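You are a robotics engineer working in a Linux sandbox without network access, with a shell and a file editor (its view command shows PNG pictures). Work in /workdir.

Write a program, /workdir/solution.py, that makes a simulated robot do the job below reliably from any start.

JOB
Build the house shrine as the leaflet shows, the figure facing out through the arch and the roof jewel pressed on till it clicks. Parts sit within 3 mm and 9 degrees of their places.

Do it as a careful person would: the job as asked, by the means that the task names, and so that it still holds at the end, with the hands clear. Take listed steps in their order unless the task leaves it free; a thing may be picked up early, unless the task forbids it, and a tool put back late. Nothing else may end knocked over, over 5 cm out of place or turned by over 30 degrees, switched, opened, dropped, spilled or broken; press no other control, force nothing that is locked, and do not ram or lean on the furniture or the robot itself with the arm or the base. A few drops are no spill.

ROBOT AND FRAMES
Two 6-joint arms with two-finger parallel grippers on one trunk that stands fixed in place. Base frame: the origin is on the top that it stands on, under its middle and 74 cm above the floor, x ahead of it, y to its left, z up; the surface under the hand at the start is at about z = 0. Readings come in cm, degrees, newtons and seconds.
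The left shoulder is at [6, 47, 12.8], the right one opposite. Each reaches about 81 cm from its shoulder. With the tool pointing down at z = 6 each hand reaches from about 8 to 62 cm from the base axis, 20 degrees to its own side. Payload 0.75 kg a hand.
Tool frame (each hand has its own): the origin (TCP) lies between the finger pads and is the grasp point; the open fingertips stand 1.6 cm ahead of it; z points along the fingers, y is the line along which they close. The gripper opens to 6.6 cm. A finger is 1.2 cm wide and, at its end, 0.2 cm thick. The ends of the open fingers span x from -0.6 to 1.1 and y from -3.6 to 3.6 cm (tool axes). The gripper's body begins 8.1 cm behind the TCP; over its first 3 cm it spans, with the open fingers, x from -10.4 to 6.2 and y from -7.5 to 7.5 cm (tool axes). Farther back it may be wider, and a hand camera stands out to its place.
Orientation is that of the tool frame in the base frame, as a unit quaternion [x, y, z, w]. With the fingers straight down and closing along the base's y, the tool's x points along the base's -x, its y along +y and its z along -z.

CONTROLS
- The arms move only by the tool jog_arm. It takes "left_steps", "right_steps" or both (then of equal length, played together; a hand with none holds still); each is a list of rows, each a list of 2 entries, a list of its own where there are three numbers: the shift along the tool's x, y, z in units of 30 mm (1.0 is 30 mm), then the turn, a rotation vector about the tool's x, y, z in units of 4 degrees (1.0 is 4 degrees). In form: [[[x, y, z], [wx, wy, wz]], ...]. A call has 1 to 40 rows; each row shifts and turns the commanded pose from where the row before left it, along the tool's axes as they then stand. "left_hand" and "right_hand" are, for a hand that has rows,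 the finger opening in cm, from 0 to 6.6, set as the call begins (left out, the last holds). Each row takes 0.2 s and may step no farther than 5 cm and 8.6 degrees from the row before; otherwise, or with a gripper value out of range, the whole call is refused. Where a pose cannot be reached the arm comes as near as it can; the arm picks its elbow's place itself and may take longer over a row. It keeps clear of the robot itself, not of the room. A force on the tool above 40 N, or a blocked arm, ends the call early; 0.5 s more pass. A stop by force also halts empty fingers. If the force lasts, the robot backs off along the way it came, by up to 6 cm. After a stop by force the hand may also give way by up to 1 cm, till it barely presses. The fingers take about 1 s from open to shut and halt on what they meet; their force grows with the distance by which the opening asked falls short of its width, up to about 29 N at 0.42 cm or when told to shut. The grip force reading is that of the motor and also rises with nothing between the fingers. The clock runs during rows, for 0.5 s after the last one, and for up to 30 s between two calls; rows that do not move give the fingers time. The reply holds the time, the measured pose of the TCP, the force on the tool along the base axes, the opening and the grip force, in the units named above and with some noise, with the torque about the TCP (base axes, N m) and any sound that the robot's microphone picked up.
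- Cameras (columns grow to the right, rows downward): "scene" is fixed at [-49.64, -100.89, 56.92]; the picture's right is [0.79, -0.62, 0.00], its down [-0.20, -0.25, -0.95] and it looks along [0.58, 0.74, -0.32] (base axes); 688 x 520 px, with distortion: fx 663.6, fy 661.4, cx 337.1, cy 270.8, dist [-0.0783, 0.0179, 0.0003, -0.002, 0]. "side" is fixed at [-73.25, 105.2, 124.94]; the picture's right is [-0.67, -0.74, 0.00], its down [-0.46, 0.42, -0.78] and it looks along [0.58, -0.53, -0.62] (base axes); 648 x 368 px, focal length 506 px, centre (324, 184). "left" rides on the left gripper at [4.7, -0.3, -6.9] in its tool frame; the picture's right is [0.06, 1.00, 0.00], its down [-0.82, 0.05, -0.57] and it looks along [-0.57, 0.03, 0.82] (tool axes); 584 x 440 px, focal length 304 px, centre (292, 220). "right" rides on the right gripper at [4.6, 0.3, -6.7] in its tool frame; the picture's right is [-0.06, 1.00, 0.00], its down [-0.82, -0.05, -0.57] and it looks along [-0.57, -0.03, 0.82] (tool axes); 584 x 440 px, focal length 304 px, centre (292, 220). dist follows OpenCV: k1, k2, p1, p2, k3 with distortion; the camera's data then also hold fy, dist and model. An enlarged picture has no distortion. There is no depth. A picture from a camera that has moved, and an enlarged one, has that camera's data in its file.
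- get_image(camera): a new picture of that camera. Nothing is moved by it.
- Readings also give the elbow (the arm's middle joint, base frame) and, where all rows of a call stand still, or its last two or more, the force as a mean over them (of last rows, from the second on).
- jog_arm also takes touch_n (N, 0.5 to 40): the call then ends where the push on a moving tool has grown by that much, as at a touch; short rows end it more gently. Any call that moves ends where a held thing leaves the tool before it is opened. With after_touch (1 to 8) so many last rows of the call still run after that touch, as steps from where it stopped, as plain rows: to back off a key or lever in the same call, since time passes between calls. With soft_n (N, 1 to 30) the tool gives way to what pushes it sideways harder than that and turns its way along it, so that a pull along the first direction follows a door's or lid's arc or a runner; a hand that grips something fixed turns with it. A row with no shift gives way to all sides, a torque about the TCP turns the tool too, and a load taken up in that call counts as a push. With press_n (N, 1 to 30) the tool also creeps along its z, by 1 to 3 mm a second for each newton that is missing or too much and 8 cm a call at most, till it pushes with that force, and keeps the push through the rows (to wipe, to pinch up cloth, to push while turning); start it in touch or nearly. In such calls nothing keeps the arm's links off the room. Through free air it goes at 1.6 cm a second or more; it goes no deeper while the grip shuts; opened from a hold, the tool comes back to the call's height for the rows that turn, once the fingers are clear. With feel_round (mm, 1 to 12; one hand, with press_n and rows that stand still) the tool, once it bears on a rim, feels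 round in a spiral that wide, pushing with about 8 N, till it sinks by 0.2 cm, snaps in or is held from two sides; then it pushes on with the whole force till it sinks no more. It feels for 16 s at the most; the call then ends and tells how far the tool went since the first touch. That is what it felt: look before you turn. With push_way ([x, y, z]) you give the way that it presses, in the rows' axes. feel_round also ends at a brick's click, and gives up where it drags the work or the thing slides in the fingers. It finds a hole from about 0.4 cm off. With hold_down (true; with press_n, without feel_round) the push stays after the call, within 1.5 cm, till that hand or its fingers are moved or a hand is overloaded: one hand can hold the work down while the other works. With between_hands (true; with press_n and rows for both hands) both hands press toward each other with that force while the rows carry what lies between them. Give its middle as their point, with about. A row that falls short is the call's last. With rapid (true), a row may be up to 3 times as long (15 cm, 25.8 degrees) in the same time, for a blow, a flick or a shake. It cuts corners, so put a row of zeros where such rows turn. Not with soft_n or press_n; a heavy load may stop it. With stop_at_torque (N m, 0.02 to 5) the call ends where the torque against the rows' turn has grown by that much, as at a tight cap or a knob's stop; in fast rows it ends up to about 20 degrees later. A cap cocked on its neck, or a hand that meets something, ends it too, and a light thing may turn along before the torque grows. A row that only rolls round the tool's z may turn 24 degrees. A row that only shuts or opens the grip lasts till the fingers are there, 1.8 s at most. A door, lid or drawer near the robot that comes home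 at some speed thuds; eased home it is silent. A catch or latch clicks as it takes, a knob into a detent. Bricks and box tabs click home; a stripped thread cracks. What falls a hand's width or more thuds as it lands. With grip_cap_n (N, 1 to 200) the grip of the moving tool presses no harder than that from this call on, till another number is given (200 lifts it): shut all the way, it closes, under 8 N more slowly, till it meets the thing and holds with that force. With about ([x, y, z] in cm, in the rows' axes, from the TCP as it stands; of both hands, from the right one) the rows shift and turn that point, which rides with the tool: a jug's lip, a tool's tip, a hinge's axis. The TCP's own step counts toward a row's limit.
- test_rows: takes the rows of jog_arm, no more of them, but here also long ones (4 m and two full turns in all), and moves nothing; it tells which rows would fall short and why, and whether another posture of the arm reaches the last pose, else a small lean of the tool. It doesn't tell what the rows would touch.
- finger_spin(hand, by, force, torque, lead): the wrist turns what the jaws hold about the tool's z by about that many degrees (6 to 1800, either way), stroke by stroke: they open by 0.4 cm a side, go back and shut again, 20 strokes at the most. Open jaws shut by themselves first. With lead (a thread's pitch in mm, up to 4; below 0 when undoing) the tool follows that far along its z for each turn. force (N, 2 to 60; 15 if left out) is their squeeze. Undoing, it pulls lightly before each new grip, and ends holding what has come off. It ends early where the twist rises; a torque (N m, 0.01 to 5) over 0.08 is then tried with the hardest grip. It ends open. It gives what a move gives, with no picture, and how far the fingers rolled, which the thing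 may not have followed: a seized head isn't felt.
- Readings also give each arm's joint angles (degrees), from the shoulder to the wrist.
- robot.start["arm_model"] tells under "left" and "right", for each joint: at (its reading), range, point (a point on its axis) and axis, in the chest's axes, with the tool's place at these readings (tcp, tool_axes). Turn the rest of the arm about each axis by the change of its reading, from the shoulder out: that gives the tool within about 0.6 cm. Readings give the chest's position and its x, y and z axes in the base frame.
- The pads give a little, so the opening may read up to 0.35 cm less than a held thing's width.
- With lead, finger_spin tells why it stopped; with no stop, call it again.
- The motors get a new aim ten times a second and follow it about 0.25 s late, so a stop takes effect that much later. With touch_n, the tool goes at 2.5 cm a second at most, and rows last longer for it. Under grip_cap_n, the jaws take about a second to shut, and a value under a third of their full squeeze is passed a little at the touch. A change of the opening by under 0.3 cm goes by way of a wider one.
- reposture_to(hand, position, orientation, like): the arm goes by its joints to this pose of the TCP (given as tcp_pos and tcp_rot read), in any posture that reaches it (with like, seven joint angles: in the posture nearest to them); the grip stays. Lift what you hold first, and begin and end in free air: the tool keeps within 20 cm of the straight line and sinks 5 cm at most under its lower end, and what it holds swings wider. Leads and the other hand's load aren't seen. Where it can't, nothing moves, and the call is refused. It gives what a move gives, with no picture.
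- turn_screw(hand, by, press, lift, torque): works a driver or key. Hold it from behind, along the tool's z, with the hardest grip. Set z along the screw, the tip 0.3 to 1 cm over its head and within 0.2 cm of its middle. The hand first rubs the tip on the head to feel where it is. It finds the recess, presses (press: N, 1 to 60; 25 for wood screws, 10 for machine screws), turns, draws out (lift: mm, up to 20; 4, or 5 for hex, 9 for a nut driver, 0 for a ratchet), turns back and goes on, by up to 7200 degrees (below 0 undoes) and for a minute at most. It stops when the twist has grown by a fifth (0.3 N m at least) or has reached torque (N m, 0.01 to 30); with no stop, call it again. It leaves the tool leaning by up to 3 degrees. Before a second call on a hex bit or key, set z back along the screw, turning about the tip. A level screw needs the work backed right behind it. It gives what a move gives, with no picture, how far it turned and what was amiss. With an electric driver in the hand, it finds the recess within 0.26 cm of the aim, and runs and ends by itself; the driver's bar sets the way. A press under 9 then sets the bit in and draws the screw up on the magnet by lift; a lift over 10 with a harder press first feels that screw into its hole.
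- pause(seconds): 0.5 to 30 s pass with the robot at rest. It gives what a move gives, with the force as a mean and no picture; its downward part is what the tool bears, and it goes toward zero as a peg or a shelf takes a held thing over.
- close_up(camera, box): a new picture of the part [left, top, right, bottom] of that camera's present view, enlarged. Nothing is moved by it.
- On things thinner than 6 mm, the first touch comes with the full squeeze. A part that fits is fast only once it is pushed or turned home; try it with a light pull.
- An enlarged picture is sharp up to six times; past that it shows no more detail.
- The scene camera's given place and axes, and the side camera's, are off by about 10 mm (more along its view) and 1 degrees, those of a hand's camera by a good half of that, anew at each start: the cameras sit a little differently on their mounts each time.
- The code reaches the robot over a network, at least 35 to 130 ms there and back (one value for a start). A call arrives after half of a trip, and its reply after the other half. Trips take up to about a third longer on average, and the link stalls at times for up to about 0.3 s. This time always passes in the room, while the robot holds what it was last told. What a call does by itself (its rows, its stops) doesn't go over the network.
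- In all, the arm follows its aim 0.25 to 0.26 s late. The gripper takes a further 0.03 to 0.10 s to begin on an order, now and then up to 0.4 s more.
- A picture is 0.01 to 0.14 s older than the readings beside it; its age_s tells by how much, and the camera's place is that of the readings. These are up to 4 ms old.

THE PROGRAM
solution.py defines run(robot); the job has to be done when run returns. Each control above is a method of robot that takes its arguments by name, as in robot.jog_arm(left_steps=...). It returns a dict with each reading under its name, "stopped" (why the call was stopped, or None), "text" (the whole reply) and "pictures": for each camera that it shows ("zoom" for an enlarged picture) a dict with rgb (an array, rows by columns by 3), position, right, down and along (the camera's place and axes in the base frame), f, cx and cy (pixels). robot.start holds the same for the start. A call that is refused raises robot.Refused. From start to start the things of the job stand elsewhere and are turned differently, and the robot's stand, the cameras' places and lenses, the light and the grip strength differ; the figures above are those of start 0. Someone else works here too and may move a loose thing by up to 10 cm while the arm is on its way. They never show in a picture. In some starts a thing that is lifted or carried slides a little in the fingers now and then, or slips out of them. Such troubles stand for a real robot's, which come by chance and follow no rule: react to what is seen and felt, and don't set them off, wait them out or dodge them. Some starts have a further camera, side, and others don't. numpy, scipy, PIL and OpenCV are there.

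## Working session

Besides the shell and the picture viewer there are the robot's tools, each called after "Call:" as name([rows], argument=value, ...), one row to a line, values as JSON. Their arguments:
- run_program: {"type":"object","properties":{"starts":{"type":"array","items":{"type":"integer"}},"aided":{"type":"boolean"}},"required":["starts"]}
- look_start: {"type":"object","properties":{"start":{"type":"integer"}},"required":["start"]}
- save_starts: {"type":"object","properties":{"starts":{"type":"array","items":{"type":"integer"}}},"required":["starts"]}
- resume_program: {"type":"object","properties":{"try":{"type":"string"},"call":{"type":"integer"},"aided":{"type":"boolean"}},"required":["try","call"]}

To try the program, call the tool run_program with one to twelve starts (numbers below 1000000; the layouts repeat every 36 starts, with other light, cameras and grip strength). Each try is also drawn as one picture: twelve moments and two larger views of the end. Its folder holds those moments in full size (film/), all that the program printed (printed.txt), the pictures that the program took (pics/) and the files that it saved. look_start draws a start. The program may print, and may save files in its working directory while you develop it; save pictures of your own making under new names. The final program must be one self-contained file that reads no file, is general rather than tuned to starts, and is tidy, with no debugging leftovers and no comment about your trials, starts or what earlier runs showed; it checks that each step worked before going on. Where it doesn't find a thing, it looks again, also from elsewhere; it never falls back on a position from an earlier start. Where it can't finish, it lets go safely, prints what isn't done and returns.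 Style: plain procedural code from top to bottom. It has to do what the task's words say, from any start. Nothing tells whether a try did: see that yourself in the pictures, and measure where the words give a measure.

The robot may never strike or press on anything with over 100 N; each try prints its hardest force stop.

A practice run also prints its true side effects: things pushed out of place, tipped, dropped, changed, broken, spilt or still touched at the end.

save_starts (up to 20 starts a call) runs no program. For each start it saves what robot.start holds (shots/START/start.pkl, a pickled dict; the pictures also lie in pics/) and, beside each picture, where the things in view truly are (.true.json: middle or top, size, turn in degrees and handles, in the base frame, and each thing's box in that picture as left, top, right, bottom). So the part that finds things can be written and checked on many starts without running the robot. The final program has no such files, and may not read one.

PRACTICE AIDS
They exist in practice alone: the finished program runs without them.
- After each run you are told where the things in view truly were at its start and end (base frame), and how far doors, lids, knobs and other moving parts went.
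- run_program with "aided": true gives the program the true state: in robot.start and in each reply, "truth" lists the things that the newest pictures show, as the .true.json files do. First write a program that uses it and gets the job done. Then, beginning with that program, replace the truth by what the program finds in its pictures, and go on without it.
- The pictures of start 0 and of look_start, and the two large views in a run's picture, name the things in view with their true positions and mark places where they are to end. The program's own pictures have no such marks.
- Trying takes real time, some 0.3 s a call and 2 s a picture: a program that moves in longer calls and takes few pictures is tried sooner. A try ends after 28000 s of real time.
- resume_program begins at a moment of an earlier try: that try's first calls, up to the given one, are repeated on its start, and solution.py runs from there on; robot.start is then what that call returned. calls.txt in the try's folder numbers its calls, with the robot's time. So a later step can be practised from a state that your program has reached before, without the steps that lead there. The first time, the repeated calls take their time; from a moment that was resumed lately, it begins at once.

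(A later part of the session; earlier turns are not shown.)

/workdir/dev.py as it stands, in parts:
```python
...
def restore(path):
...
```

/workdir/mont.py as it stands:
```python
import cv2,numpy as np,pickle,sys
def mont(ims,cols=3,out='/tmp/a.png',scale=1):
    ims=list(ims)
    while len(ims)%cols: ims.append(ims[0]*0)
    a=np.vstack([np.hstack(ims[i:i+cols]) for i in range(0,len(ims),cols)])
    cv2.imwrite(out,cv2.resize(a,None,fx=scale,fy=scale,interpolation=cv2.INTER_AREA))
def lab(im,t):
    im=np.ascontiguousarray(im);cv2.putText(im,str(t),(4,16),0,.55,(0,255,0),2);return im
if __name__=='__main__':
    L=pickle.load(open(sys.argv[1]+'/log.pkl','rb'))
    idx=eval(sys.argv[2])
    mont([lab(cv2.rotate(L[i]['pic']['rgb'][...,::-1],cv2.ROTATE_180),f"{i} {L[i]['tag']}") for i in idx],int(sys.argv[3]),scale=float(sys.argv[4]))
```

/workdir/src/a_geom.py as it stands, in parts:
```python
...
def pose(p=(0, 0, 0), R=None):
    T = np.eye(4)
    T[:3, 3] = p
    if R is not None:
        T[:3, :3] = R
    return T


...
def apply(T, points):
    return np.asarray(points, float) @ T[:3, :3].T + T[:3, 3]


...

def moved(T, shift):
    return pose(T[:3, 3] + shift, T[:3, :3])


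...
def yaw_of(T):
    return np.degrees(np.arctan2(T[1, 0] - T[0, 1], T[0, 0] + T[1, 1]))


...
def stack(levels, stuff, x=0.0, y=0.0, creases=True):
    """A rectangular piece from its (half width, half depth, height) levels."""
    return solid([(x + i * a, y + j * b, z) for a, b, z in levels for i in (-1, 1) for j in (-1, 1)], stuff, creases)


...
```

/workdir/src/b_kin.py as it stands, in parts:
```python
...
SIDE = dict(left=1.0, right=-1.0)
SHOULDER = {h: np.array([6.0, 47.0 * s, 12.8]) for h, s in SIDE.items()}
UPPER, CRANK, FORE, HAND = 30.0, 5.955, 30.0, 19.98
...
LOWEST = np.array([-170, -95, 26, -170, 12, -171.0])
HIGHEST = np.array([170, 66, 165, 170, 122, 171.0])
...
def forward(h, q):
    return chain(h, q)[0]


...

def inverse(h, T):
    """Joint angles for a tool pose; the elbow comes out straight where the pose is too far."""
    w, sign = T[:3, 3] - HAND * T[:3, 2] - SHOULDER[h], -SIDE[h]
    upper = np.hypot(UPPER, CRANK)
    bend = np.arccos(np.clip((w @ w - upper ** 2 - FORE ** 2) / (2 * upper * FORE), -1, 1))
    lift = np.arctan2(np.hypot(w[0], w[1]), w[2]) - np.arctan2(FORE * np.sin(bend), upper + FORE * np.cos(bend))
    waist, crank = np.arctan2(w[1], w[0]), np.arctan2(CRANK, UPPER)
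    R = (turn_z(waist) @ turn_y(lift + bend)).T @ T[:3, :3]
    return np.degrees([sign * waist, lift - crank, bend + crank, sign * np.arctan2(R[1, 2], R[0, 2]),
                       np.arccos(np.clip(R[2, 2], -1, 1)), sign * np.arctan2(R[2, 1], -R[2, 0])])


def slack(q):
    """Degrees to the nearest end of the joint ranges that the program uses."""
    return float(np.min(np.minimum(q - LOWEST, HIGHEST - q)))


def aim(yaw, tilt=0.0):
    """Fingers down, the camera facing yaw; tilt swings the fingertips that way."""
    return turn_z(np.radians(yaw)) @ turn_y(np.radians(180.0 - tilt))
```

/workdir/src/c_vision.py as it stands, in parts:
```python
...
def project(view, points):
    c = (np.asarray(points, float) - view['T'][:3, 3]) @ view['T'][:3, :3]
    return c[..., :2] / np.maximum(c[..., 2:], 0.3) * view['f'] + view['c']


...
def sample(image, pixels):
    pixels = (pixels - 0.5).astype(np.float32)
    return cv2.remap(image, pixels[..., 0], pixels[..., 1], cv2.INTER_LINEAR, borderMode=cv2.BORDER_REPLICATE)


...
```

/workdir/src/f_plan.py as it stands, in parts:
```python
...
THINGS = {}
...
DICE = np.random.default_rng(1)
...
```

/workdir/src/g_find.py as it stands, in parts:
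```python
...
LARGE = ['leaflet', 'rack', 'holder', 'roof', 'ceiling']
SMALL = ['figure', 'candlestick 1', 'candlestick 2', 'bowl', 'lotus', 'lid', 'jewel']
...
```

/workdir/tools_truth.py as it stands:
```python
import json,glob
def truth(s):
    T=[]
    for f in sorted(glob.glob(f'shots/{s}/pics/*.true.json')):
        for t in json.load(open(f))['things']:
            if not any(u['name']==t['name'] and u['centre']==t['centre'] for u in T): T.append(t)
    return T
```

```bash
cd /workdir; cat > t.py <<'E'
from dev import *
L=restore('runs/018_start1')
v=L['views'][20]
T=THINGS['leaflet'];k=36
Y,Z=np.meshgrid(np.arange(21.1,-21.1,-1/k),np.arange(30.1,0,-1/k))
P=apply(T,np.stack([0*Y,Y,Z],-1))
im=sample(v['img'][...,::-1].copy(),project(v,P))
cv2.imwrite('/tmp/a.png',im)
for s in (1,2,4,6):
    L=restore(f'runs/018_start{s}')
    print(s,{n:(np.round(T[:2,3],1).tolist(),round(yaw_of(T))) for n,T in THINGS.items() if n in LARGE+SMALL+['base']})
E
python t.py; ls runs/00[1-8]*/pics | head -60
```

```text
1 {'base': ([21.4, 1.2], -65), 'leaflet': ([54.2, -2.2], 3), 'rack': ([43.8, -34.0], 0), 'holder': ([23.7, 28.9], -108), 'roof': ([50.2, 39.2], 60), 'ceiling': ([44.3, 15.8], -6), 'figure': ([35.5, -32.3], 45), 'candlestick 1': ([32.3, -23.9], 0), 'candlestick 2': ([43.4, -15.3], 0), 'bowl': ([14.8, -30.3], 0), 'lotus': ([42.0, -4.1], -1), 'lid': ([31.5, -18.5], 0), 'jewel': ([27.2, -42.9], 0)}
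2 {'base': ([35.8, 2.6], -85), 'leaflet': ([54.9, 1.4], 0), 'rack': ([30.5, -29.1], -1), 'holder': ([27.5, 25.1], -78), 'ceiling': ([43.5, 22.3], 10), 'roof': ([48.7, 41.6], 16), 'figure': ([14.7, -2.5], -69), 'candlestick 1': ([50.3, -6.6], 0), 'candlestick 2': ([31.8, -48.9], 0), 'bowl': ([24.1, -10.8], 0), 'lotus': ([20.4, -35.0], 40), 'lid': ([33.2, -14.2], 0), 'jewel': ([18.5, 21.0], 0)}
4 {'base': ([36.2, 11.2], -89), 'leaflet': ([49.3, 14.2], -3), 'rack': ([38.8, -23.4], 18), 'holder': ([18.0, 34.7], -97), 'roof': ([35.1, 51.6], 3), 'ceiling': ([31.9, 30.9], -2), 'figure': ([38.1, -1.7], 21), 'candlestick 1': ([16.0, -4.0], 0), 'candlestick 2': ([6.6, -9.7], 0), 'bowl': ([20.0, -13.3], 0), 'lotus': ([13.5, 11.8], 70), 'lid': ([24.3, -2.8], 0), 'jewel': ([16.6, 2.5], 0)}
6 {'base': ([34.8, -1.4], -97), 'leaflet': ([55.2, 4.7], 2), 'rack': ([32.5, -33.3], 7), 'holder': ([27.5, 25.8], 82), 'ceiling': ([44.6, 16.7], -1), 'roof': ([46.4, 38.3], 19), 'figure': ([46.8, -15.9], 70), 'candlestick 1': ([44.6, -40.4], 0), 'candlestick 2': ([17.6, -13.1], 0), 'bowl': ([12.2, -22.0], 0), 'lotus': ([17.0, 1.5], 30), 'lid': ([39.1, -18.1], 0), 'jewel': ([10.5, -33.5], 0)}
runs/003_start0/pics:
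000_left.json
000_left.png
000_right.json
000_right.png
000_scene.json
000_scene.png
000_side.json
000_side.png
002_left.json
002_left.png
003_zoom.json
003_zoom.png
004_zoom.json
004_zoom.png
005_zoom.json
005_zoom.png
006_zoom.json
006_zoom.png
007_zoom.json
007_zoom.png

runs/004_start0/pics:
000_left.json
000_left.png
000_right.json
000_right.png
000_scene.json
000_scene.png
000_side.json
000_side.png
006_left.json
006_left.png
010_left.json
010_left.png
014_left.json
014_left.png
015_zoom.json
015_zoom.png
016_zoom.json
016_zoom.png
017_zoom.json
017_zoom.png
018_zoom.json
018_zoom.png
019_zoom.json
019_zoom.png
020_zoom.json
020_zoom.png
021_zoom.json
021_zoom.png
022_zoom.json
022_zoom.png
023_zoom.json
023_zoom.png

runs/005_start0/pics:
000_left.json
000_left.png
000_right.json
```

View /tmp/a.png

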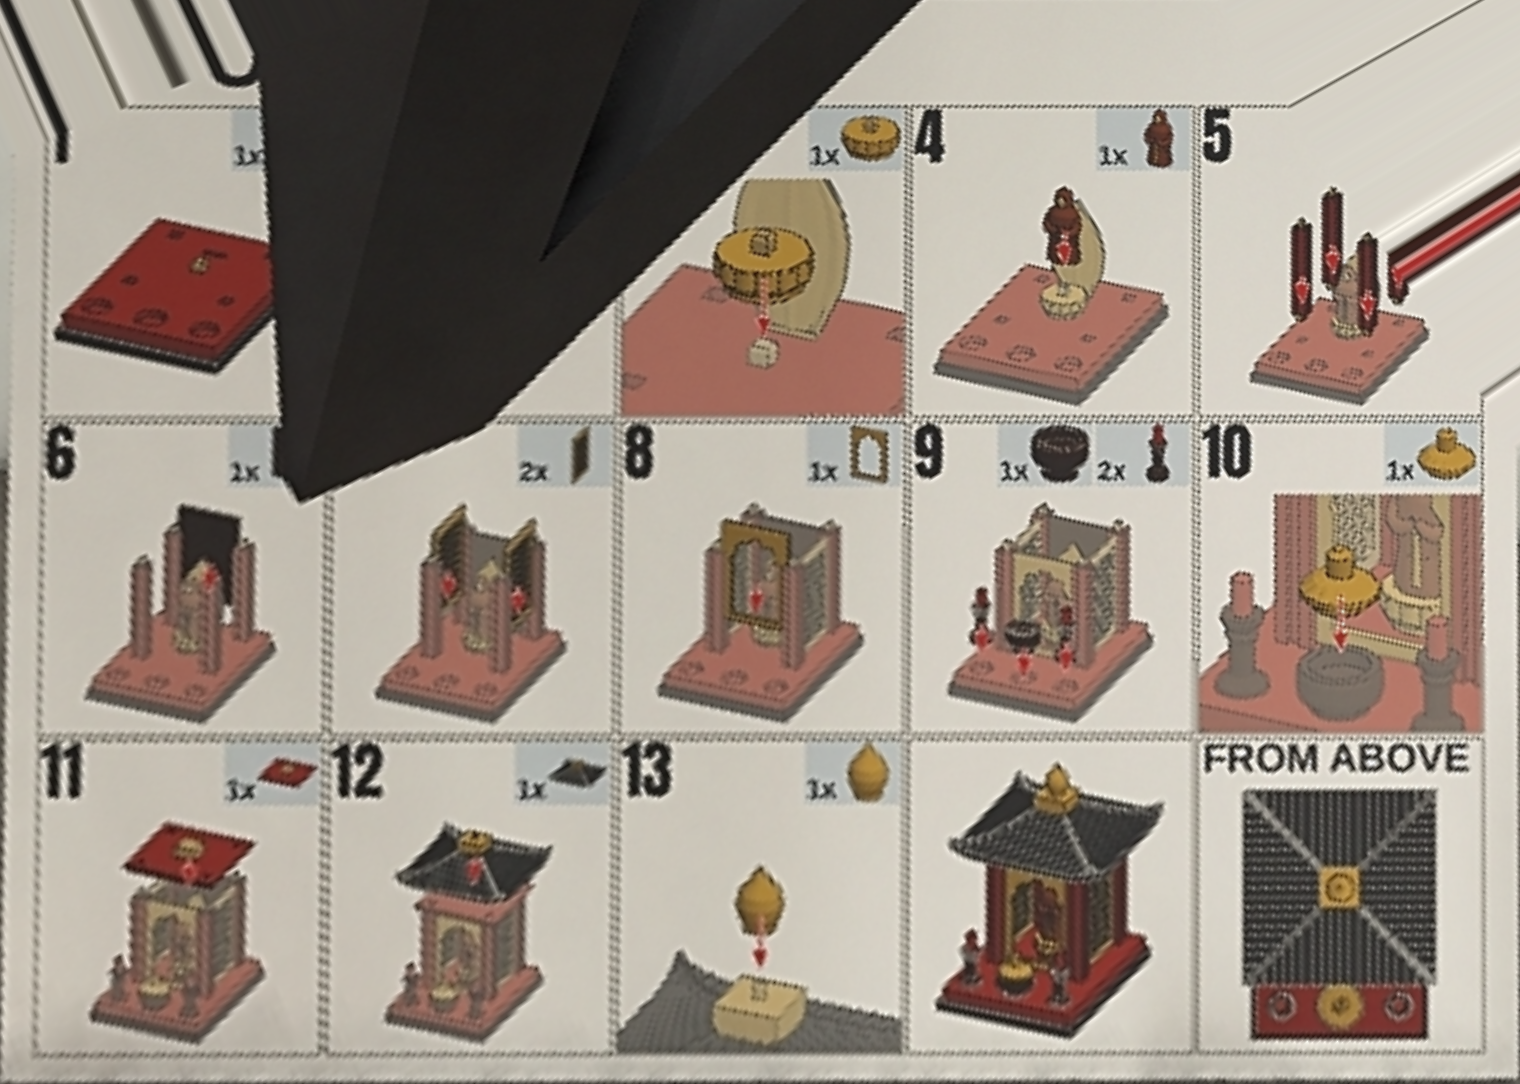

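```bash
cd /workdir; for s in 3 13 15 35; do echo == $s; grep -v "^ *$" runs/015_start$s/printed.txt | cut -c1-150 | head -40; done; cat exp/e9.py | head -70
```

```text
== 3
jewel right 0.29 0 109.2
  refit [-0.16 -0.07 -0.02] 0.25
   settle 0 [-0.02 -0.14 -0.26 -0.6   0.15 -0.19] [ 0.12 -0.41 -0.28  0.11  0.   -0.23]
   settle 1 [-0.05 -0.05 -0.14 -0.39  0.07  0.32] [ 0.09 -0.27 -0.81  0.16  0.67  0.04]
  at grip [-0.05 -0.05 -0.02 -0.5   0.1   0.31]
  gap 2.15 22.1 moved [-0.01 -0.03  0.08 -0.69 -0.07  0.16]
  lifted gap 2.15 
   settle 0 [-0.06 -0.22 -0.5  -0.52  0.23  0.52] [ 0.2  -0.49 -0.66 -0.02  0.49  0.63]
   settle 1 [ 0.02  0.02  0.1  -0.65  0.52 -0.36] [ 0.22 -0.48 -0.42 -0.06  0.12  0.3 ]
  put back [-0.02  0.05 -0.03 -0.65  0.51 -0.36] [0.0, 1.5, 6.5]
lid right 0.65 15 201.2
  refit [-0.19  0.16  0.17] 0.56
   settle 0 [-0.08  0.17 -0.15 -0.05  0.09  0.  ] [-0.21 -0.29 -0.35  0.15  0.43 -0.24]
   settle 1 [ 0.1  -0.15  0.03 -0.16  0.3  -0.1 ] [ 0.19 -0.19 -0.39  0.05  0.48  0.12]
   settle 2 [-0.07  0.   -0.02 -0.37  0.17 -0.1 ] [-0.09 -0.15 -0.49  0.41  0.48 -0.49]
  at grip [-0.08  0.05 -0.02 -0.43  0.26 -0.11]
  gap 1.14 22.3 moved [-0.07  0.06  0.   -0.27  0.22 -0.11]
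  lifted gap 1.14 
   settle 0 [-0.35 -0.06 -0.52 -0.51  0.89  0.01] [-0.08 -0.8  -0.57 -0.18  0.24 -0.08]
   settle 1 [ 0.07 -0.13  0.11 -0.73  1.04  0.1 ] [ 0.17 -0.7  -0.39 -0.11 -0.18  0.22]
   settle 2 [-0.08  0.07 -0.04 -0.2   0.81 -0.15] [ 0.16 -0.58 -0.63 -0.42  0.12  0.25]
   settle 3 [ 0.02  0.03  0.01 -0.44  0.54 -0.15] [-0.01 -0.56 -0.58 -0.07  0.15 -0.23]
  put back [ 0.02  0.03 -0.04 -0.6   0.57 -0.16] [-0.6, 0.1, 4.5]
bowl right 0.25 0 325.2
  refit [-0.17 -0.2   0.  ] 0.56
   settle 0 [-0.05  0.17 -0.32 -0.04 -0.02 -0.17] [ 0.01 -0.56 -0.15  0.18  0.58 -0.2 ]
   settle 1 [ 0.1  -0.15  0.07 -0.95  0.33 -0.29] [ 0.26 -0.38 -0.26  0.04  0.36 -0.17]
   settle 2 [-0.07  0.14  0.15 -0.38  0.1   0.17] [ 0.09 -0.34 -0.01  0.08  0.22 -0.19]
   settle 3 [-0.06  0.05  0.07 -0.5  -0.02  0.28] [-0.01 -0.33 -0.    0.25  0.17 -0.17]
  at grip [-0.15  0.07 -0.   -0.61 -0.02  0.16]
  gap 3.89 21.7 moved [-0.24  0.09  0.02 -0.61  0.44  0.05]
  lifted gap 3.89 
   settle 0 [-0.15 -0.32 -0.6  -1.03  0.47  0.12] [ 0.17 -0.73 -0.5  -0.07  0.02  0.14]
   settle 1 [ 0.05 -0.02 -0.   -1.03  0.35 -0.  ] [ 0.23 -0.74 -0.48 -0.03 -0.05  0.16]
   settle 2 [ 0.05  0.06  0.08 -0.92  0.23 -0.  ] [ 0.23 -0.7  -0.33  0.05 -0.14  0.11]
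   settle 3 [-0.06  0.01 -0.08 -0.69  0.35  0.  ] [ 0.22 -0.64 -0.7  -0.14  0.36  0.2 ]
   settle 4 [-0.04  0.07  0.1  -0.8   0.34 -0.  ] [ 0.18 -0.66 -0.38 -0.16 -0.01  0.17]
   settle 5 [ 0.01 -0.03 -0.14 -0.8   0.12 -0.  ] [ 0.14 -0.72 -0.66  0.06  0.38  0.02]
  put back [ 0.01  0.02 -0.02 -0.8   0.11 -0.01] [0.0, 0.7, 9.5]
halo right 0.31 0 427.3
== 13
lotus left 0.25 0 124.7
  refit [-0.07  0.04 -0.04] 0.29
   settle 0 [ 0.13  0.21 -0.67  0.74 -0.13 -0.46] [ 0.23 -0.59 -0.6   0.42  0.39  0.59]
   settle 1 [-0.14 -0.04  0.16  0.7  -0.    0.5 ] [ 0.04 -0.5  -0.43  0.5   0.11 -0.14]
   settle 2 [-0.05 -0.06  0.02  0.48  0.27  0.03] [ 0.09 -0.55 -0.3   0.19  0.08 -0.02]
   settle 3 [ 0.13 -0.02  0.13  0.55  0.05  0.03] [ 0.19 -0.5  -0.15  0.36 -0.09  0.01]
   settle 4 [-0.07 -0.1   0.1   0.45  0.02  0.03] [ 0.02 -0.53  0.    0.4  -0.11 -0.19]
   settle 5 [-0.09 -0.06  0.11  0.48  0.27  0.03] [ 0.05 -0.5   0.09  0.16 -0.21 -0.11]
  at grip [-0.09 -0.07 -0.23  0.73  0.24 -0.09]
  gap 4.21 32.6 moved [-0.08 -0.03 -0.14  0.75  0.49 -0.09]
  lifted gap 4.21 
   settle 0 [ 0.02  0.12 -0.77  0.57  0.44 -0.13] [ 0.34 -0.79 -0.43 -0.2   0.49  0.29]
   settle 1 [ 0.05  0.11 -0.01  0.71  0.37 -0.14] [ 0.45 -0.48 -1.   -0.28  0.85  0.56]
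   settle 2 [-0.06 -0.09  0.23  0.43  0.16  0.22] [ 0.35 -0.45 -0.6  -0.22  0.47  0.22]
   settle 3 [-0.08  0.01 -0.01  0.47  0.05  0.11] [ 0.26 -0.4  -0.89 -0.14  0.69  0.08]
   settle 4 [ 0.06 -0.14  0.07  0.15 -0.07  0.01] [ 0.31 -0.45 -0.66 -0.08  0.81  0.15]
   settle 5 [-0.09 -0.03 -0.04  0.47  0.05  0.01] [ 0.2  -0.51 -0.67 -0.1   0.74  0.05]
  put back [-0.13  0.02 -0.24  0.9   0.2  -0.15] [-0.9, -1.8, 3.1]
roof left 0.25 0 244.2
   settle 0 [ 0.   -0.21 -0.17 -0.32  0.36 -0.25] [ 0.04 -0.39 -0.14 -0.26  0.11  0.22]
   settle 1 [-0.02  0.06  0.   -0.13  0.63 -0.03] [ 0.14 -0.35 -0.18 -0.31  0.11  0.37]
  at grip [-0.09 -0.01 -0.03 -0.16  0.74 -0.16]
  gap 3.35 32.7 moved [-0.07 -0.02  0.01  0.06  0.78 -0.16]
  lifted gap 3.35 
   settle 0 [-0.24 -0.09 -0.55  0.32  0.87 -0.34] [-0.16 -0.78 -0.38  0.39  0.16 -0.2 ]
   settle 1 [-0.06 -0.09  0.08  0.32  0.76 -0.11] [-0.39 -0.46 -0.67  0.54  0.32 -0.4 ]
   settle 2 [ 0.09 -0.06  0.06 -0.08  0.45  0.34] [-0.28 -0.47 -0.53  0.22  0.32 -0.47]
   settle 3 [0.05 0.08 0.09 0.24 0.63 0.  ] [-0.27 -0.51 -0.32  0.48  0.02 -0.45]
   settle 4 [-0.08 -0.1  -0.25 -0.11  0.67 -0.21] [-0.28 -0.66 -0.73  0.14  0.55 -0.08]
   settle 5 [ 0.02  0.16 -0.    0.02  0.58 -0.11] [-0.05 -0.49 -0.75  0.23  0.56  0.12]
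  put back [ 0.09  0.1  -0.08  0.1   0.71 -0.12] [2.5, -0.4, 2.6]
candlestick 2 right 0.25 0 340.0
  refit [ 0.01  0.19 -0.06] 0.33
   settle 0 [-0.22 -0.21 -0.74 -1.3   0.41 -0.27] [-0.15 -0.85 -0.58  0.67  0.05 -0.89]
   settle 1 [-0.06 -0.1   0.03 -0.96  0.77 -0.05] [ 0.01 -0.6  -0.88  0.35  0.09 -0.63]
   settle 2 [-0.05  0.19  0.08 -0.44  0.34  0.31] [-0.21 -0.56 -0.75  0.36  0.2  -0.54]
   settle 3 [ 0.08 -0.    0.05 -0.48  0.45 -0.05] [ 0.   -0.54 -0.75  0.29  0.19 -0.48]
  at grip [ 0.08 -0.01 -0.29 -0.78  0.59  0.04]
  gap 0.85 32.5 moved [ 0.09  0.01 -0.15 -0.64  0.51  0.14]
  lifted gap 0.85 
== 15
bowl right 0.25 0 120.2
  refit [-0.18 -0.12  0.07] 0.44
   settle 0 [ 0.    0.01 -0.21 -0.64  0.06  0.17] [-0.12 -0.71 -0.1   0.24  0.14 -0.22]
  at grip [-0.    0.11  0.01 -0.44 -0.04  0.37]
  gap 3.88 32.7 moved [ 0.01  0.13  0.05 -0.44 -0.03  0.37]
  lifted gap 3.88 
   settle 0 [-0.15 -0.24 -0.42 -0.71  0.85 -0.25] [ 0.46 -0.88 -0.44 -0.59  0.16  0.46]
   settle 1 [ 0.07 -0.01  0.01 -0.87  0.33  0.36] [ 0.26 -0.73 -0.56 -0.09  0.37  0.29]
   settle 2 [-0.01  0.04  0.   -0.98  0.69  0.05] [ 0.29 -0.94 -0.3  -0.22  0.07  0.45]
  put back [-0.04  0.04 -0.01 -0.93  0.74  0.04] [-0.7, -0.1, 9.6]
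candlestick right 0.25 0 213.5
  refit [-0.    0.07 -0.02] 0.32
   settle 0 [-0.05 -0.06 -0.44 -0.42  0.23 -0.2 ] [ 0.15 -0.53 -0.49 -0.23  0.45 -0.05]
   settle 1 [-0.05 -0.15 -0.09 -0.99  0.26 -0.14] [ 0.11 -0.48 -0.76 -0.11  0.43 -0.28]
   settle 2 [-0.    0.07  0.16 -0.4   0.38 -0.12] [ 0.22 -0.33 -0.61 -0.43  0.32 -0.13]
  at grip [-0.    0.03 -0.24 -0.52  0.06 -0.08]
  gap 0.85 33.0 moved [ 0.    0.06 -0.04 -0.4  -0.05 -0.07]
  lifted gap 0.85 
   settle 0 [-0.07 -0.14 -0.45 -0.35  0.41 -0.21] [ 0.29 -0.48 -0.59 -0.44  0.5   0.18]
   settle 1 [ 0.05 -0.02 -0.03 -0.59  0.1  -0.15] [ 0.23 -0.5  -0.62 -0.19  0.54 -0.15]
   settle 2 [-0.    0.03 -0.01 -0.45  0.33  0.08] [ 0.35 -0.51 -0.62 -0.43  0.62  0.17]
  put back [ 0.02  0.05 -0.01 -0.56  0.24  0.03] [-0.7, 0.4, 7.6]
ceiling left 0.25 0 306.3
   settle 0 [ 0.09 -0.05 -0.22  0.06  0.19  0.33] [ 0.2  -0.5  -0.08 -0.22  0.29 -0.37]
   settle 1 [-0.03  0.   -0.09  0.18  0.79 -0.42] [ 0.34 -0.51 -0.25 -0.62  0.51  0.42]
  at grip [-0.01 -0.03  0.02  0.15  0.81 -0.55]
  gap 2.9 32.8 moved [-0.03 -0.04  0.14  0.38  0.93 -0.47]
  lifted gap 2.9 
   settle 0 [-0.29  0.12 -0.57  0.5   0.64 -0.04] [ 0.03 -0.63 -0.7   0.19  0.42 -0.22]
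   settle 1 [ 0.02 -0.07  0.05  0.5   0.9   0.  ] [ 0.05 -0.7  -0.44 -0.01  0.13 -0.08]
   settle 2 [-0.02  0.   -0.02  0.47  0.65 -0.08] [ 0.   -0.55 -0.72  0.07  0.48 -0.09]
  put back [-0.03 -0.01 -0.11  0.49  0.91  0.05] [1.9, -1.2, 4.2]
halo right 0.3 0 405.7
   settle 0 [ 0.04 -0.04 -0.13 -0.26  0.18 -0.2 ] [ 0.19 -0.3  -0.28  0.26  0.19 -0.08]
  at grip [ 0.05  0.01 -0.01 -0.21  0.21 -0.19]
  gap 0.36 32.9 moved [ 0.06  0.05  0.1  -0.11  0.08 -0.18]
  lifted gap 0.36 
   settle 0 [-0.44 -0.27 -0.4  -0.52  0.8   0.67] [ 0.12 -0.24 -0.89 -0.22  0.08  0.78]
   settle 1 [ 0.09  0.02  0.03 -0.18  0.07  0.  ] [ 0.01 -0.3  -0.75 -0.01  0.07  0.58]
   settle 2 [-0.04 -0.05 -0.03 -0.23  0.42  0.01] [ 0.14 -0.38 -0.73 -0.12 -0.05  0.76]
== 35
figure right 0.89 15 121.6
   settle 0 [-0.24 -0.14 -0.45 -0.94  0.14  0.22] [-0.21 -0.43 -0.69  0.65  0.1  -0.44]
   settle 1 [ 0.06 -0.14 -0.08 -0.78  0.07 -0.22] [-0.06 -0.43 -0.87  0.75  0.18 -0.56]
   settle 2 [ 0.04  0.12  0.06 -0.39  0.33  0.32] [ 0.   -0.46 -0.63  0.45  0.21 -0.01]
   settle 3 [ 0.06  0.04  0.09 -0.54  0.48 -0.07] [ 0.07 -0.54 -0.36  0.35 -0.12  0.  ]
  at grip [ 0.    0.01 -0.24 -0.64  0.52 -0.07]
  gap 2.91 23.1 moved [ 0.03  0.1  -0.04 -0.49  0.35  0.18]
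  lifted gap 2.91 
   settle 0 [-0.35 -0.19 -0.66 -0.4   0.74  0.27] [ 0.14 -0.42 -0.99 -0.18  0.64  0.19]
   settle 1 [ 0.15 -0.03  0.13 -0.54  0.05 -0.43] [ 0.13 -0.44 -0.73  0.14  0.31 -0.33]
   settle 2 [-0.05 -0.04  0.01 -0.39  0.37  0.17] [ 0.23 -0.28 -0.92 -0.11  0.44  0.06]
   settle 3 [-0.    0.03  0.01 -0.3   0.23  0.08] [ 0.19 -0.33 -0.83 -0.05  0.42  0.01]
  put back [-0.05  0.08 -0.01 -0.31  0.24  0.21] [0.1, 1.5, 6.5]
lotus left 0.25 0 219.2
  refit [-0.01  0.04 -0.03] 0.25
   settle 0 [ 0.03  0.1  -0.25  0.36 -0.01  0.37] [ 0.17 -0.33 -0.43 -0.01  0.32 -0.31]
   settle 1 [ 0.01 -0.07 -0.06  0.41  0.13 -0.13] [ 0.2  -0.44 -0.38 -0.13  0.47 -0.06]
   settle 2 [ 0.03 -0.03  0.05  0.61  0.24 -0.02] [ 0.25 -0.43 -0.26 -0.18  0.36  0.03]
  at grip [-0.04 -0.08  0.06  0.61  0.21 -0.08]
  gap 4.28 23.3 moved [-0.04 -0.08  0.09  0.62 -0.05  0.02]
  lifted gap 4.28 
   settle 0 [-0.09  0.27 -0.37  0.55  0.46 -0.39] [ 0.3  -0.35 -0.65 -0.51  0.24  0.87]
   settle 1 [ 0.14 -0.03 -0.11  0.45  0.4   0.39] [ 0.52 -0.57 -0.55 -0.56  0.35  0.71]
   settle 2 [-0.12 -0.13  0.06  0.54  0.44 -0.01] [ 0.36 -0.51 -0.48 -0.72  0.42  0.66]
   settle 3 [-0.02 -0.02 -0.02  0.86  0.1  -0.11] [ 0.21 -0.62 -0.41 -0.3   0.31  0.37]
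  put back [-0.03 -0.01  0.01  0.87  0.07 -0.24] [-0.3, -0.5, 9.0]
lid right 0.25 0 313.7
  refit [0.26 0.08 0.04] 0.29
   settle 0 [-0.05 -0.02 -0.07 -0.35  0.34 -0.24] [ 0.12 -0.32 -0.15 -0.16 -0.12 -0.15]
  at grip [-0.08  0.03  0.01 -0.17  0.32 -0.15]
  gap 1.13 23.0 moved [-0.08 -0.01  0.01 -0.66  0.05 -0.3 ]
  lifted gap 1.13 
   settle 0 [-0.22 -0.17 -0.46 -0.63  0.55  0.28] [ 0.04 -0.76 -0.62 -0.1   0.45  0.26]
   settle 1 [ 0.03 -0.01 -0.06 -0.75  1.    0.15] [ 0.29 -1.01 -0.46 -0.39  0.31  0.84]
  put back [ 0.08  0.05 -0.04 -0.89  1.06  0.18] [-2.0, -1.2, 10.6]
jewel right 0.25 0 409.1
  refit [ 0.27 -0.48 -0.01] 0.27
   settle 0 [ 0.1  -0.23 -0.55 -0.78  0.59  0.02] [ 0.66 -0.86 -0.46 -0.39  0.33  0.98]
   settle 1 [-0.04  0.    0.07 -1.01  0.51 -0.18] [ 0.6  -0.6  -0.62 -0.38  0.48  0.71]
  at grip [-0.02  0.05  0.   -1.    0.53 -0.16]
import pickle,os,re
def run(robot):
    var=int(re.search(r'start(\d+)',os.getcwd()).group(1))//36
    connect(robot);OUT=[]
    def worker(h):
        arm=ARM[h];rng=np.random.default_rng(int(SIDE[h]+2))
        while True:
            while True:
                a=np.radians(rng.uniform(30,48));d=rng.uniform(45,54)
                T=pose(SHOULDER[h]*[1,1,0]+[d*np.cos(a),-SIDE[h]*d*np.sin(a),rng.uniform(21,25)],aim(rng.uniform(-70,70)-SIDE[h]*40,rng.uniform(0,30)))
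                if slack(inverse(h,raised(T,4)))>3 and abs(T[1,3])>14 and T[0,3]<48: break
            point=apply(inv(T),T[:3,3]-(0,0,12))
            yield led(h,paced(h,[arm['q'],inverse(h,raised(T,2))],1))
            bias=BAND*(1,0,1,1,1,1)*np.where(inverse(h,raised(T,2.5))>=inverse(h,T),-1,1);hist=[]
            at=lambda z:inverse(h,raised(T,z))+bias
            for n in range(14):
                if n<2 or var<2: yield descent(h,T,bias)+[at(0)]*2
                elif var==2: yield [at(.25),at(0),at(0)]
                elif var==3: yield [at(.6),at(.6),at(.2),at(0),at(0)]
                elif var==4: yield descent(h,T,bias,1.2)+[at(0)]
                elif var==5: yield [at(.15),at(-.15),at(.15),at(0),at(0)]
                step,miss=correction(h,T,point);hist.append(miss)
                if norm(miss[:2])<.04 and abs(miss[2])<.2: break
                bias=bias+step*(1 if n<1 else .8 if n<2 else .5 if var<2 else .7)
            res=[]
            for k in (1,2):
                yield [at(-.4*k+.4-.1*(i+1)) for i in range(4)] if var==1 else [at(-.4*k),at(-.4*k)]
                res.append(correction(h,raised(T,-.4*k),point)[1])
            OUT.append((h,T,hist,res))
    W={h:worker(h) for h in SIDE}
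    while LINK['reply']['time_s']<330:
        cs={h:next(W[h]) for h in SIDE};n=max(map(len,cs.values()));rows={}
        for h,c in cs.items():
            P=[forward(h,q) for q in [ARM[h]['command']]*(1+n-len(c))+c];ARM[h]['command']=c[-1]
            rows[h+'_steps']=[[(d[:3,3]/3).tolist(),(np.degrees(to_vec(d[:3,:3]))/4).tolist()] for d in [inv(a)@b for a,b in zip(P,P[1:])]]
        for i in range(0,n,40): take_in(robot.jog_arm(**{k:v[i:i+40] for k,v in rows.items()}))
        if LINK['reply']['stopped']: print('STOP')
    pickle.dump(OUT,open('L.pkl','wb'))
```

```bash
cd /workdir; python - <<'E'
import re
p='src/b_kin.py';s=open(p).read()
a=s.index('def inverse');b=s.index('def aim')
s=s[:a]+'''def inverse(h, T):
    """Joint angles for a tool pose, or for an array of them; the elbow comes out straight where a pose is too far."""
    x, y, z = np.moveaxis(T[..., :3, 3] - HAND * T[..., :3, 2] - SHOULDER[h], -1, 0)
    upper, crank, sign = np.hypot(UPPER, CRANK), np.arctan2(CRANK, UPPER), -SIDE[h]
    bend = np.arccos(np.clip((x * x + y * y + z * z - upper ** 2 - FORE ** 2) / (2 * upper * FORE), -1, 1))
    lift = np.arctan2(np.hypot(x, y), z) - np.arctan2(FORE * np.sin(bend), upper + FORE * np.cos(bend))
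    waist, (a, b, c) = np.arctan2(y, x), np.moveaxis(T[..., :3, :3], (-2, -1), (0, 1))
    a, b = np.cos(waist) * a + np.sin(waist) * b, np.cos(waist) * b - np.sin(waist) * a
    a, c = np.cos(lift + bend) * a - np.sin(lift + bend) * c, np.sin(lift + bend) * a + np.cos(lift + bend) * c
    return np.degrees(np.stack([sign * waist, lift - crank, bend + crank, sign * np.arctan2(b[2], a[2]),
                                np.arccos(np.clip(c[2], -1, 1)), sign * np.arctan2(c[1], -c[0])], -1))


def slack(q):
    """Degrees to the nearest end of the joint ranges that the program uses."""
    return np.minimum(q - LOWEST, HIGHEST - q).min(-1)


'''+s[b:]
open(p,'w').write(s)
p='src/a_geom.py';s=open(p).read()
s=s.replace('''def moved(T, shift):
    return pose(T[:3, 3] + shift, T[:3, :3])''','''def moved(T, shift):
    return pose(shift) @ T''')
open(p,'w').write(s)
E
cat > t.py <<'E'
from dev import *
import time
q=DICE.uniform(LOWEST,HIGHEST,(200,6));q[:,1]=DICE.uniform(0,60,200)
T=np.array([forward('left',x) for x in q])
print(np.sort(np.abs(inverse('left',T)-q).max(1))[-30:])
t=time.time()
for i in range(1000): inverse('left',T[0])
print(time.time()-t)
from tools_truth import truth
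for s in range(36):
    T=truth(s);g=lambda n:[(t['centre'][:2],t['yaw']) for t in T if t['name']==n]
    print(s,len(T),g('shrine base'),g('robed figure'),g('plain panel'),g('shrine roof'))
E
python t.py
```

```text
[0. 0. 0. 0. 0. 0. 0. 0. 0. 0. 0. 0. 0. 0. 0. 0. 0. 0. 0. 0. 0. 0. 0. 0. 0. 0. 0. 0. 0. 0.]
0.18689894676208496
0 16 [([17.3, 3.4], -88.0)] [([47.5, -1.9], -47.0)] [([32.6, -24.8], -7.0)] [([42.6, 44.2], -51.0)]
1 16 [([20.9, 1.5], -65.0)] [([35.2, -31.9], 47.0)] [([43.7, -37.8], 1.0)] [([49.6, 39.5], 60.0)]
2 16 [([36.1, 2.6], -85.0)] [([15.1, -2.4], -69.0)] [([30.6, -33.4], -1.0)] [([49.1, 41.4], -165.0)]
3 16 [([35.2, 2.1], -90.0)] [([49.5, -26.9], 51.0)] [([41.1, -26.9], 2.0)] [([52.8, 40.2], -174.0)]
4 16 [([36.1, 11.2], -88.0)] [([38.0, -1.7], 22.0)] [([40.3, -27.5], 19.0)] [([34.8, 51.5], 93.0)]
5 16 [([40.2, -1.3], 90.0)] [([44.4, -17.0], 91.0)] [([38.0, -38.5], 2.0)] [([46.6, 42.0], 79.0)]
6 16 [([34.5, -1.8], -98.0)] [([46.3, -16.4], 71.0)] [([32.7, -38.0], 7.0)] [([46.5, 37.8], -72.0)]
7 16 [([34.2, -1.3], -95.0)] [([50.5, -12.4], 46.0)] [([38.3, -35.4], 3.0)] [([51.5, 40.7], -66.0)]
8 16 [([39.6, 1.1], -91.0)] [([29.3, -22.0], -139.0)] [([40.6, -34.1], -6.0)] [([51.0, 39.0], 30.0)]
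9 16 [([40.4, -0.7], -78.0)] [([25.6, -7.7], -91.0)] [([39.8, -35.3], 0.0)] [([58.9, 40.9], 80.0)]
10 16 [([41.6, 1.3], 84.0)] [([33.6, -11.1], -49.0)] [([35.9, -30.1], -4.0)] [([45.2, 48.6], -60.0)]
11 16 [([35.5, 3.0], -89.0)] [([32.1, -21.5], 24.0)] [([44.7, -37.8], -27.0)] [([49.6, 40.9], -137.0)]
12 16 [([34.1, 1.8], -93.0)] [([49.3, -24.2], 53.0)] [([36.7, -34.5], -11.0)] [([44.8, 39.3], 51.0)]
13 16 [([39.7, -1.1], -98.0)] [([58.6, -21.3], -144.0)] [([34.3, -37.3], 4.0)] [([44.3, 42.1], 22.0)]
14 16 [([40.7, 0.3], -88.0)] [([14.8, 3.9], -63.0)] [([38.6, -31.1], 3.0)] [([41.1, 38.2], -96.0)]
15 16 [([22.4, 5.5], 103.0)] [([57.3, -25.8], 88.0)] [([32.2, -24.4], -15.0)] [([41.9, 46.5], -21.0)]
16 16 [([28.5, -6.6], -174.0)] [([40.6, -47.3], 166.0)] [([40.0, -34.1], -3.0)] [([39.2, 41.0], 96.0)]
17 16 [([31.3, 0.3], -4.0)] [([22.1, -31.9], -152.0)] [([33.4, -35.0], -1.0)] [([30.4, 44.8], -6.0)]
18 16 [([32.2, 2.0], 83.0)] [([19.8, -14.0], 27.0)] [([34.7, -29.7], -4.0)] [([48.2, 44.0], -147.0)]
19 16 [([34.9, 8.9], -77.0)] [([19.7, -5.4], -161.0)] [([37.8, -18.9], 24.0)] [([45.6, 48.3], 113.0)]
20 16 [([14.2, 1.9], 178.0)] [([44.0, 16.0], -177.0)] [([31.1, -29.1], -9.0)] [([33.0, 50.3], -15.0)]
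21 16 [([34.0, -1.8], -94.0)] [([17.6, -21.6], -8.0)] [([39.8, -35.3], 0.0)] [([37.5, 42.5], -81.0)]
22 16 [([39.1, -4.9], 60.0)] [([23.7, 5.9], 84.0)] [([40.8, -37.7], 2.0)] [([48.2, 39.3], 139.0)]
23 16 [([28.1, -0.3], 99.0)] [([49.0, 1.3], 106.0)] [([38.3, -26.3], 4.0)] [([55.7, 44.2], 45.0)]
24 16 [([37.8, 1.3], 91.0)] [([48.2, -17.3], 62.0)] [([39.6, -30.2], -2.0)] [([50.3, 36.8], -94.0)]
25 16 [([34.1, -2.1], 111.0)] [([49.4, -8.1], 101.0)] [([39.8, -39.8], 3.0)] [([59.8, 37.9], 165.0)]
26 16 [([40.6, 4.7], 96.0)] [([38.3, -46.6], 168.0)] [([35.6, -32.0], 15.0)] [([46.2, 42.2], -98.0)]
27 16 [([38.4, -1.0], -86.0)] [([15.5, -1.5], -67.0)] [([39.8, -35.3], 0.0)] [([52.7, 38.7], 109.0)]
28 16 [([38.1, 0.9], -12.0)] [([19.8, 0.4], -98.0)] [([43.0, -36.0], -9.0)] [([48.2, 43.1], 94.0)]
29 16 [([17.9, 4.3], 8.0)] [([30.6, 6.8], -122.0)] [([35.9, -24.3], 34.0)] [([44.9, 45.6], 81.0)]
30 16 [([32.7, 1.8], -91.0)] [([31.4, -13.1], 82.0)] [([41.7, -32.7], 1.0)] [([53.2, 38.0], 79.0)]
31 16 [([37.9, 2.4], -90.0)] [([58.5, -28.8], 90.0)] [([39.5, -33.6], 0.0)] [([53.1, 44.8], -11.0)]
32 16 [([29.6, 6.8], -91.0)] [([34.1, -9.3], 108.0)] [([39.8, -30.2], 0.0)] [([52.5, 44.5], 71.0)]
33 16 [([30.5, 1.1], -78.0)] [([27.7, -13.9], 22.0)] [([40.3, -32.6], -4.0)] [([53.0, 40.3], 123.0)]
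34 16 [([35.2, 0.3], -93.0)] [([17.4, -21.0], 56.0)] [([38.9, -39.5], 3.0)] [([44.4, 40.3], 161.0)]
35 16 [([39.6, 0.2], -78.0)] [([36.5, -16.1], -127.0)] [([37.9, -35.1], 4.0)] [([44.7, 38.9], 33.0)]
```

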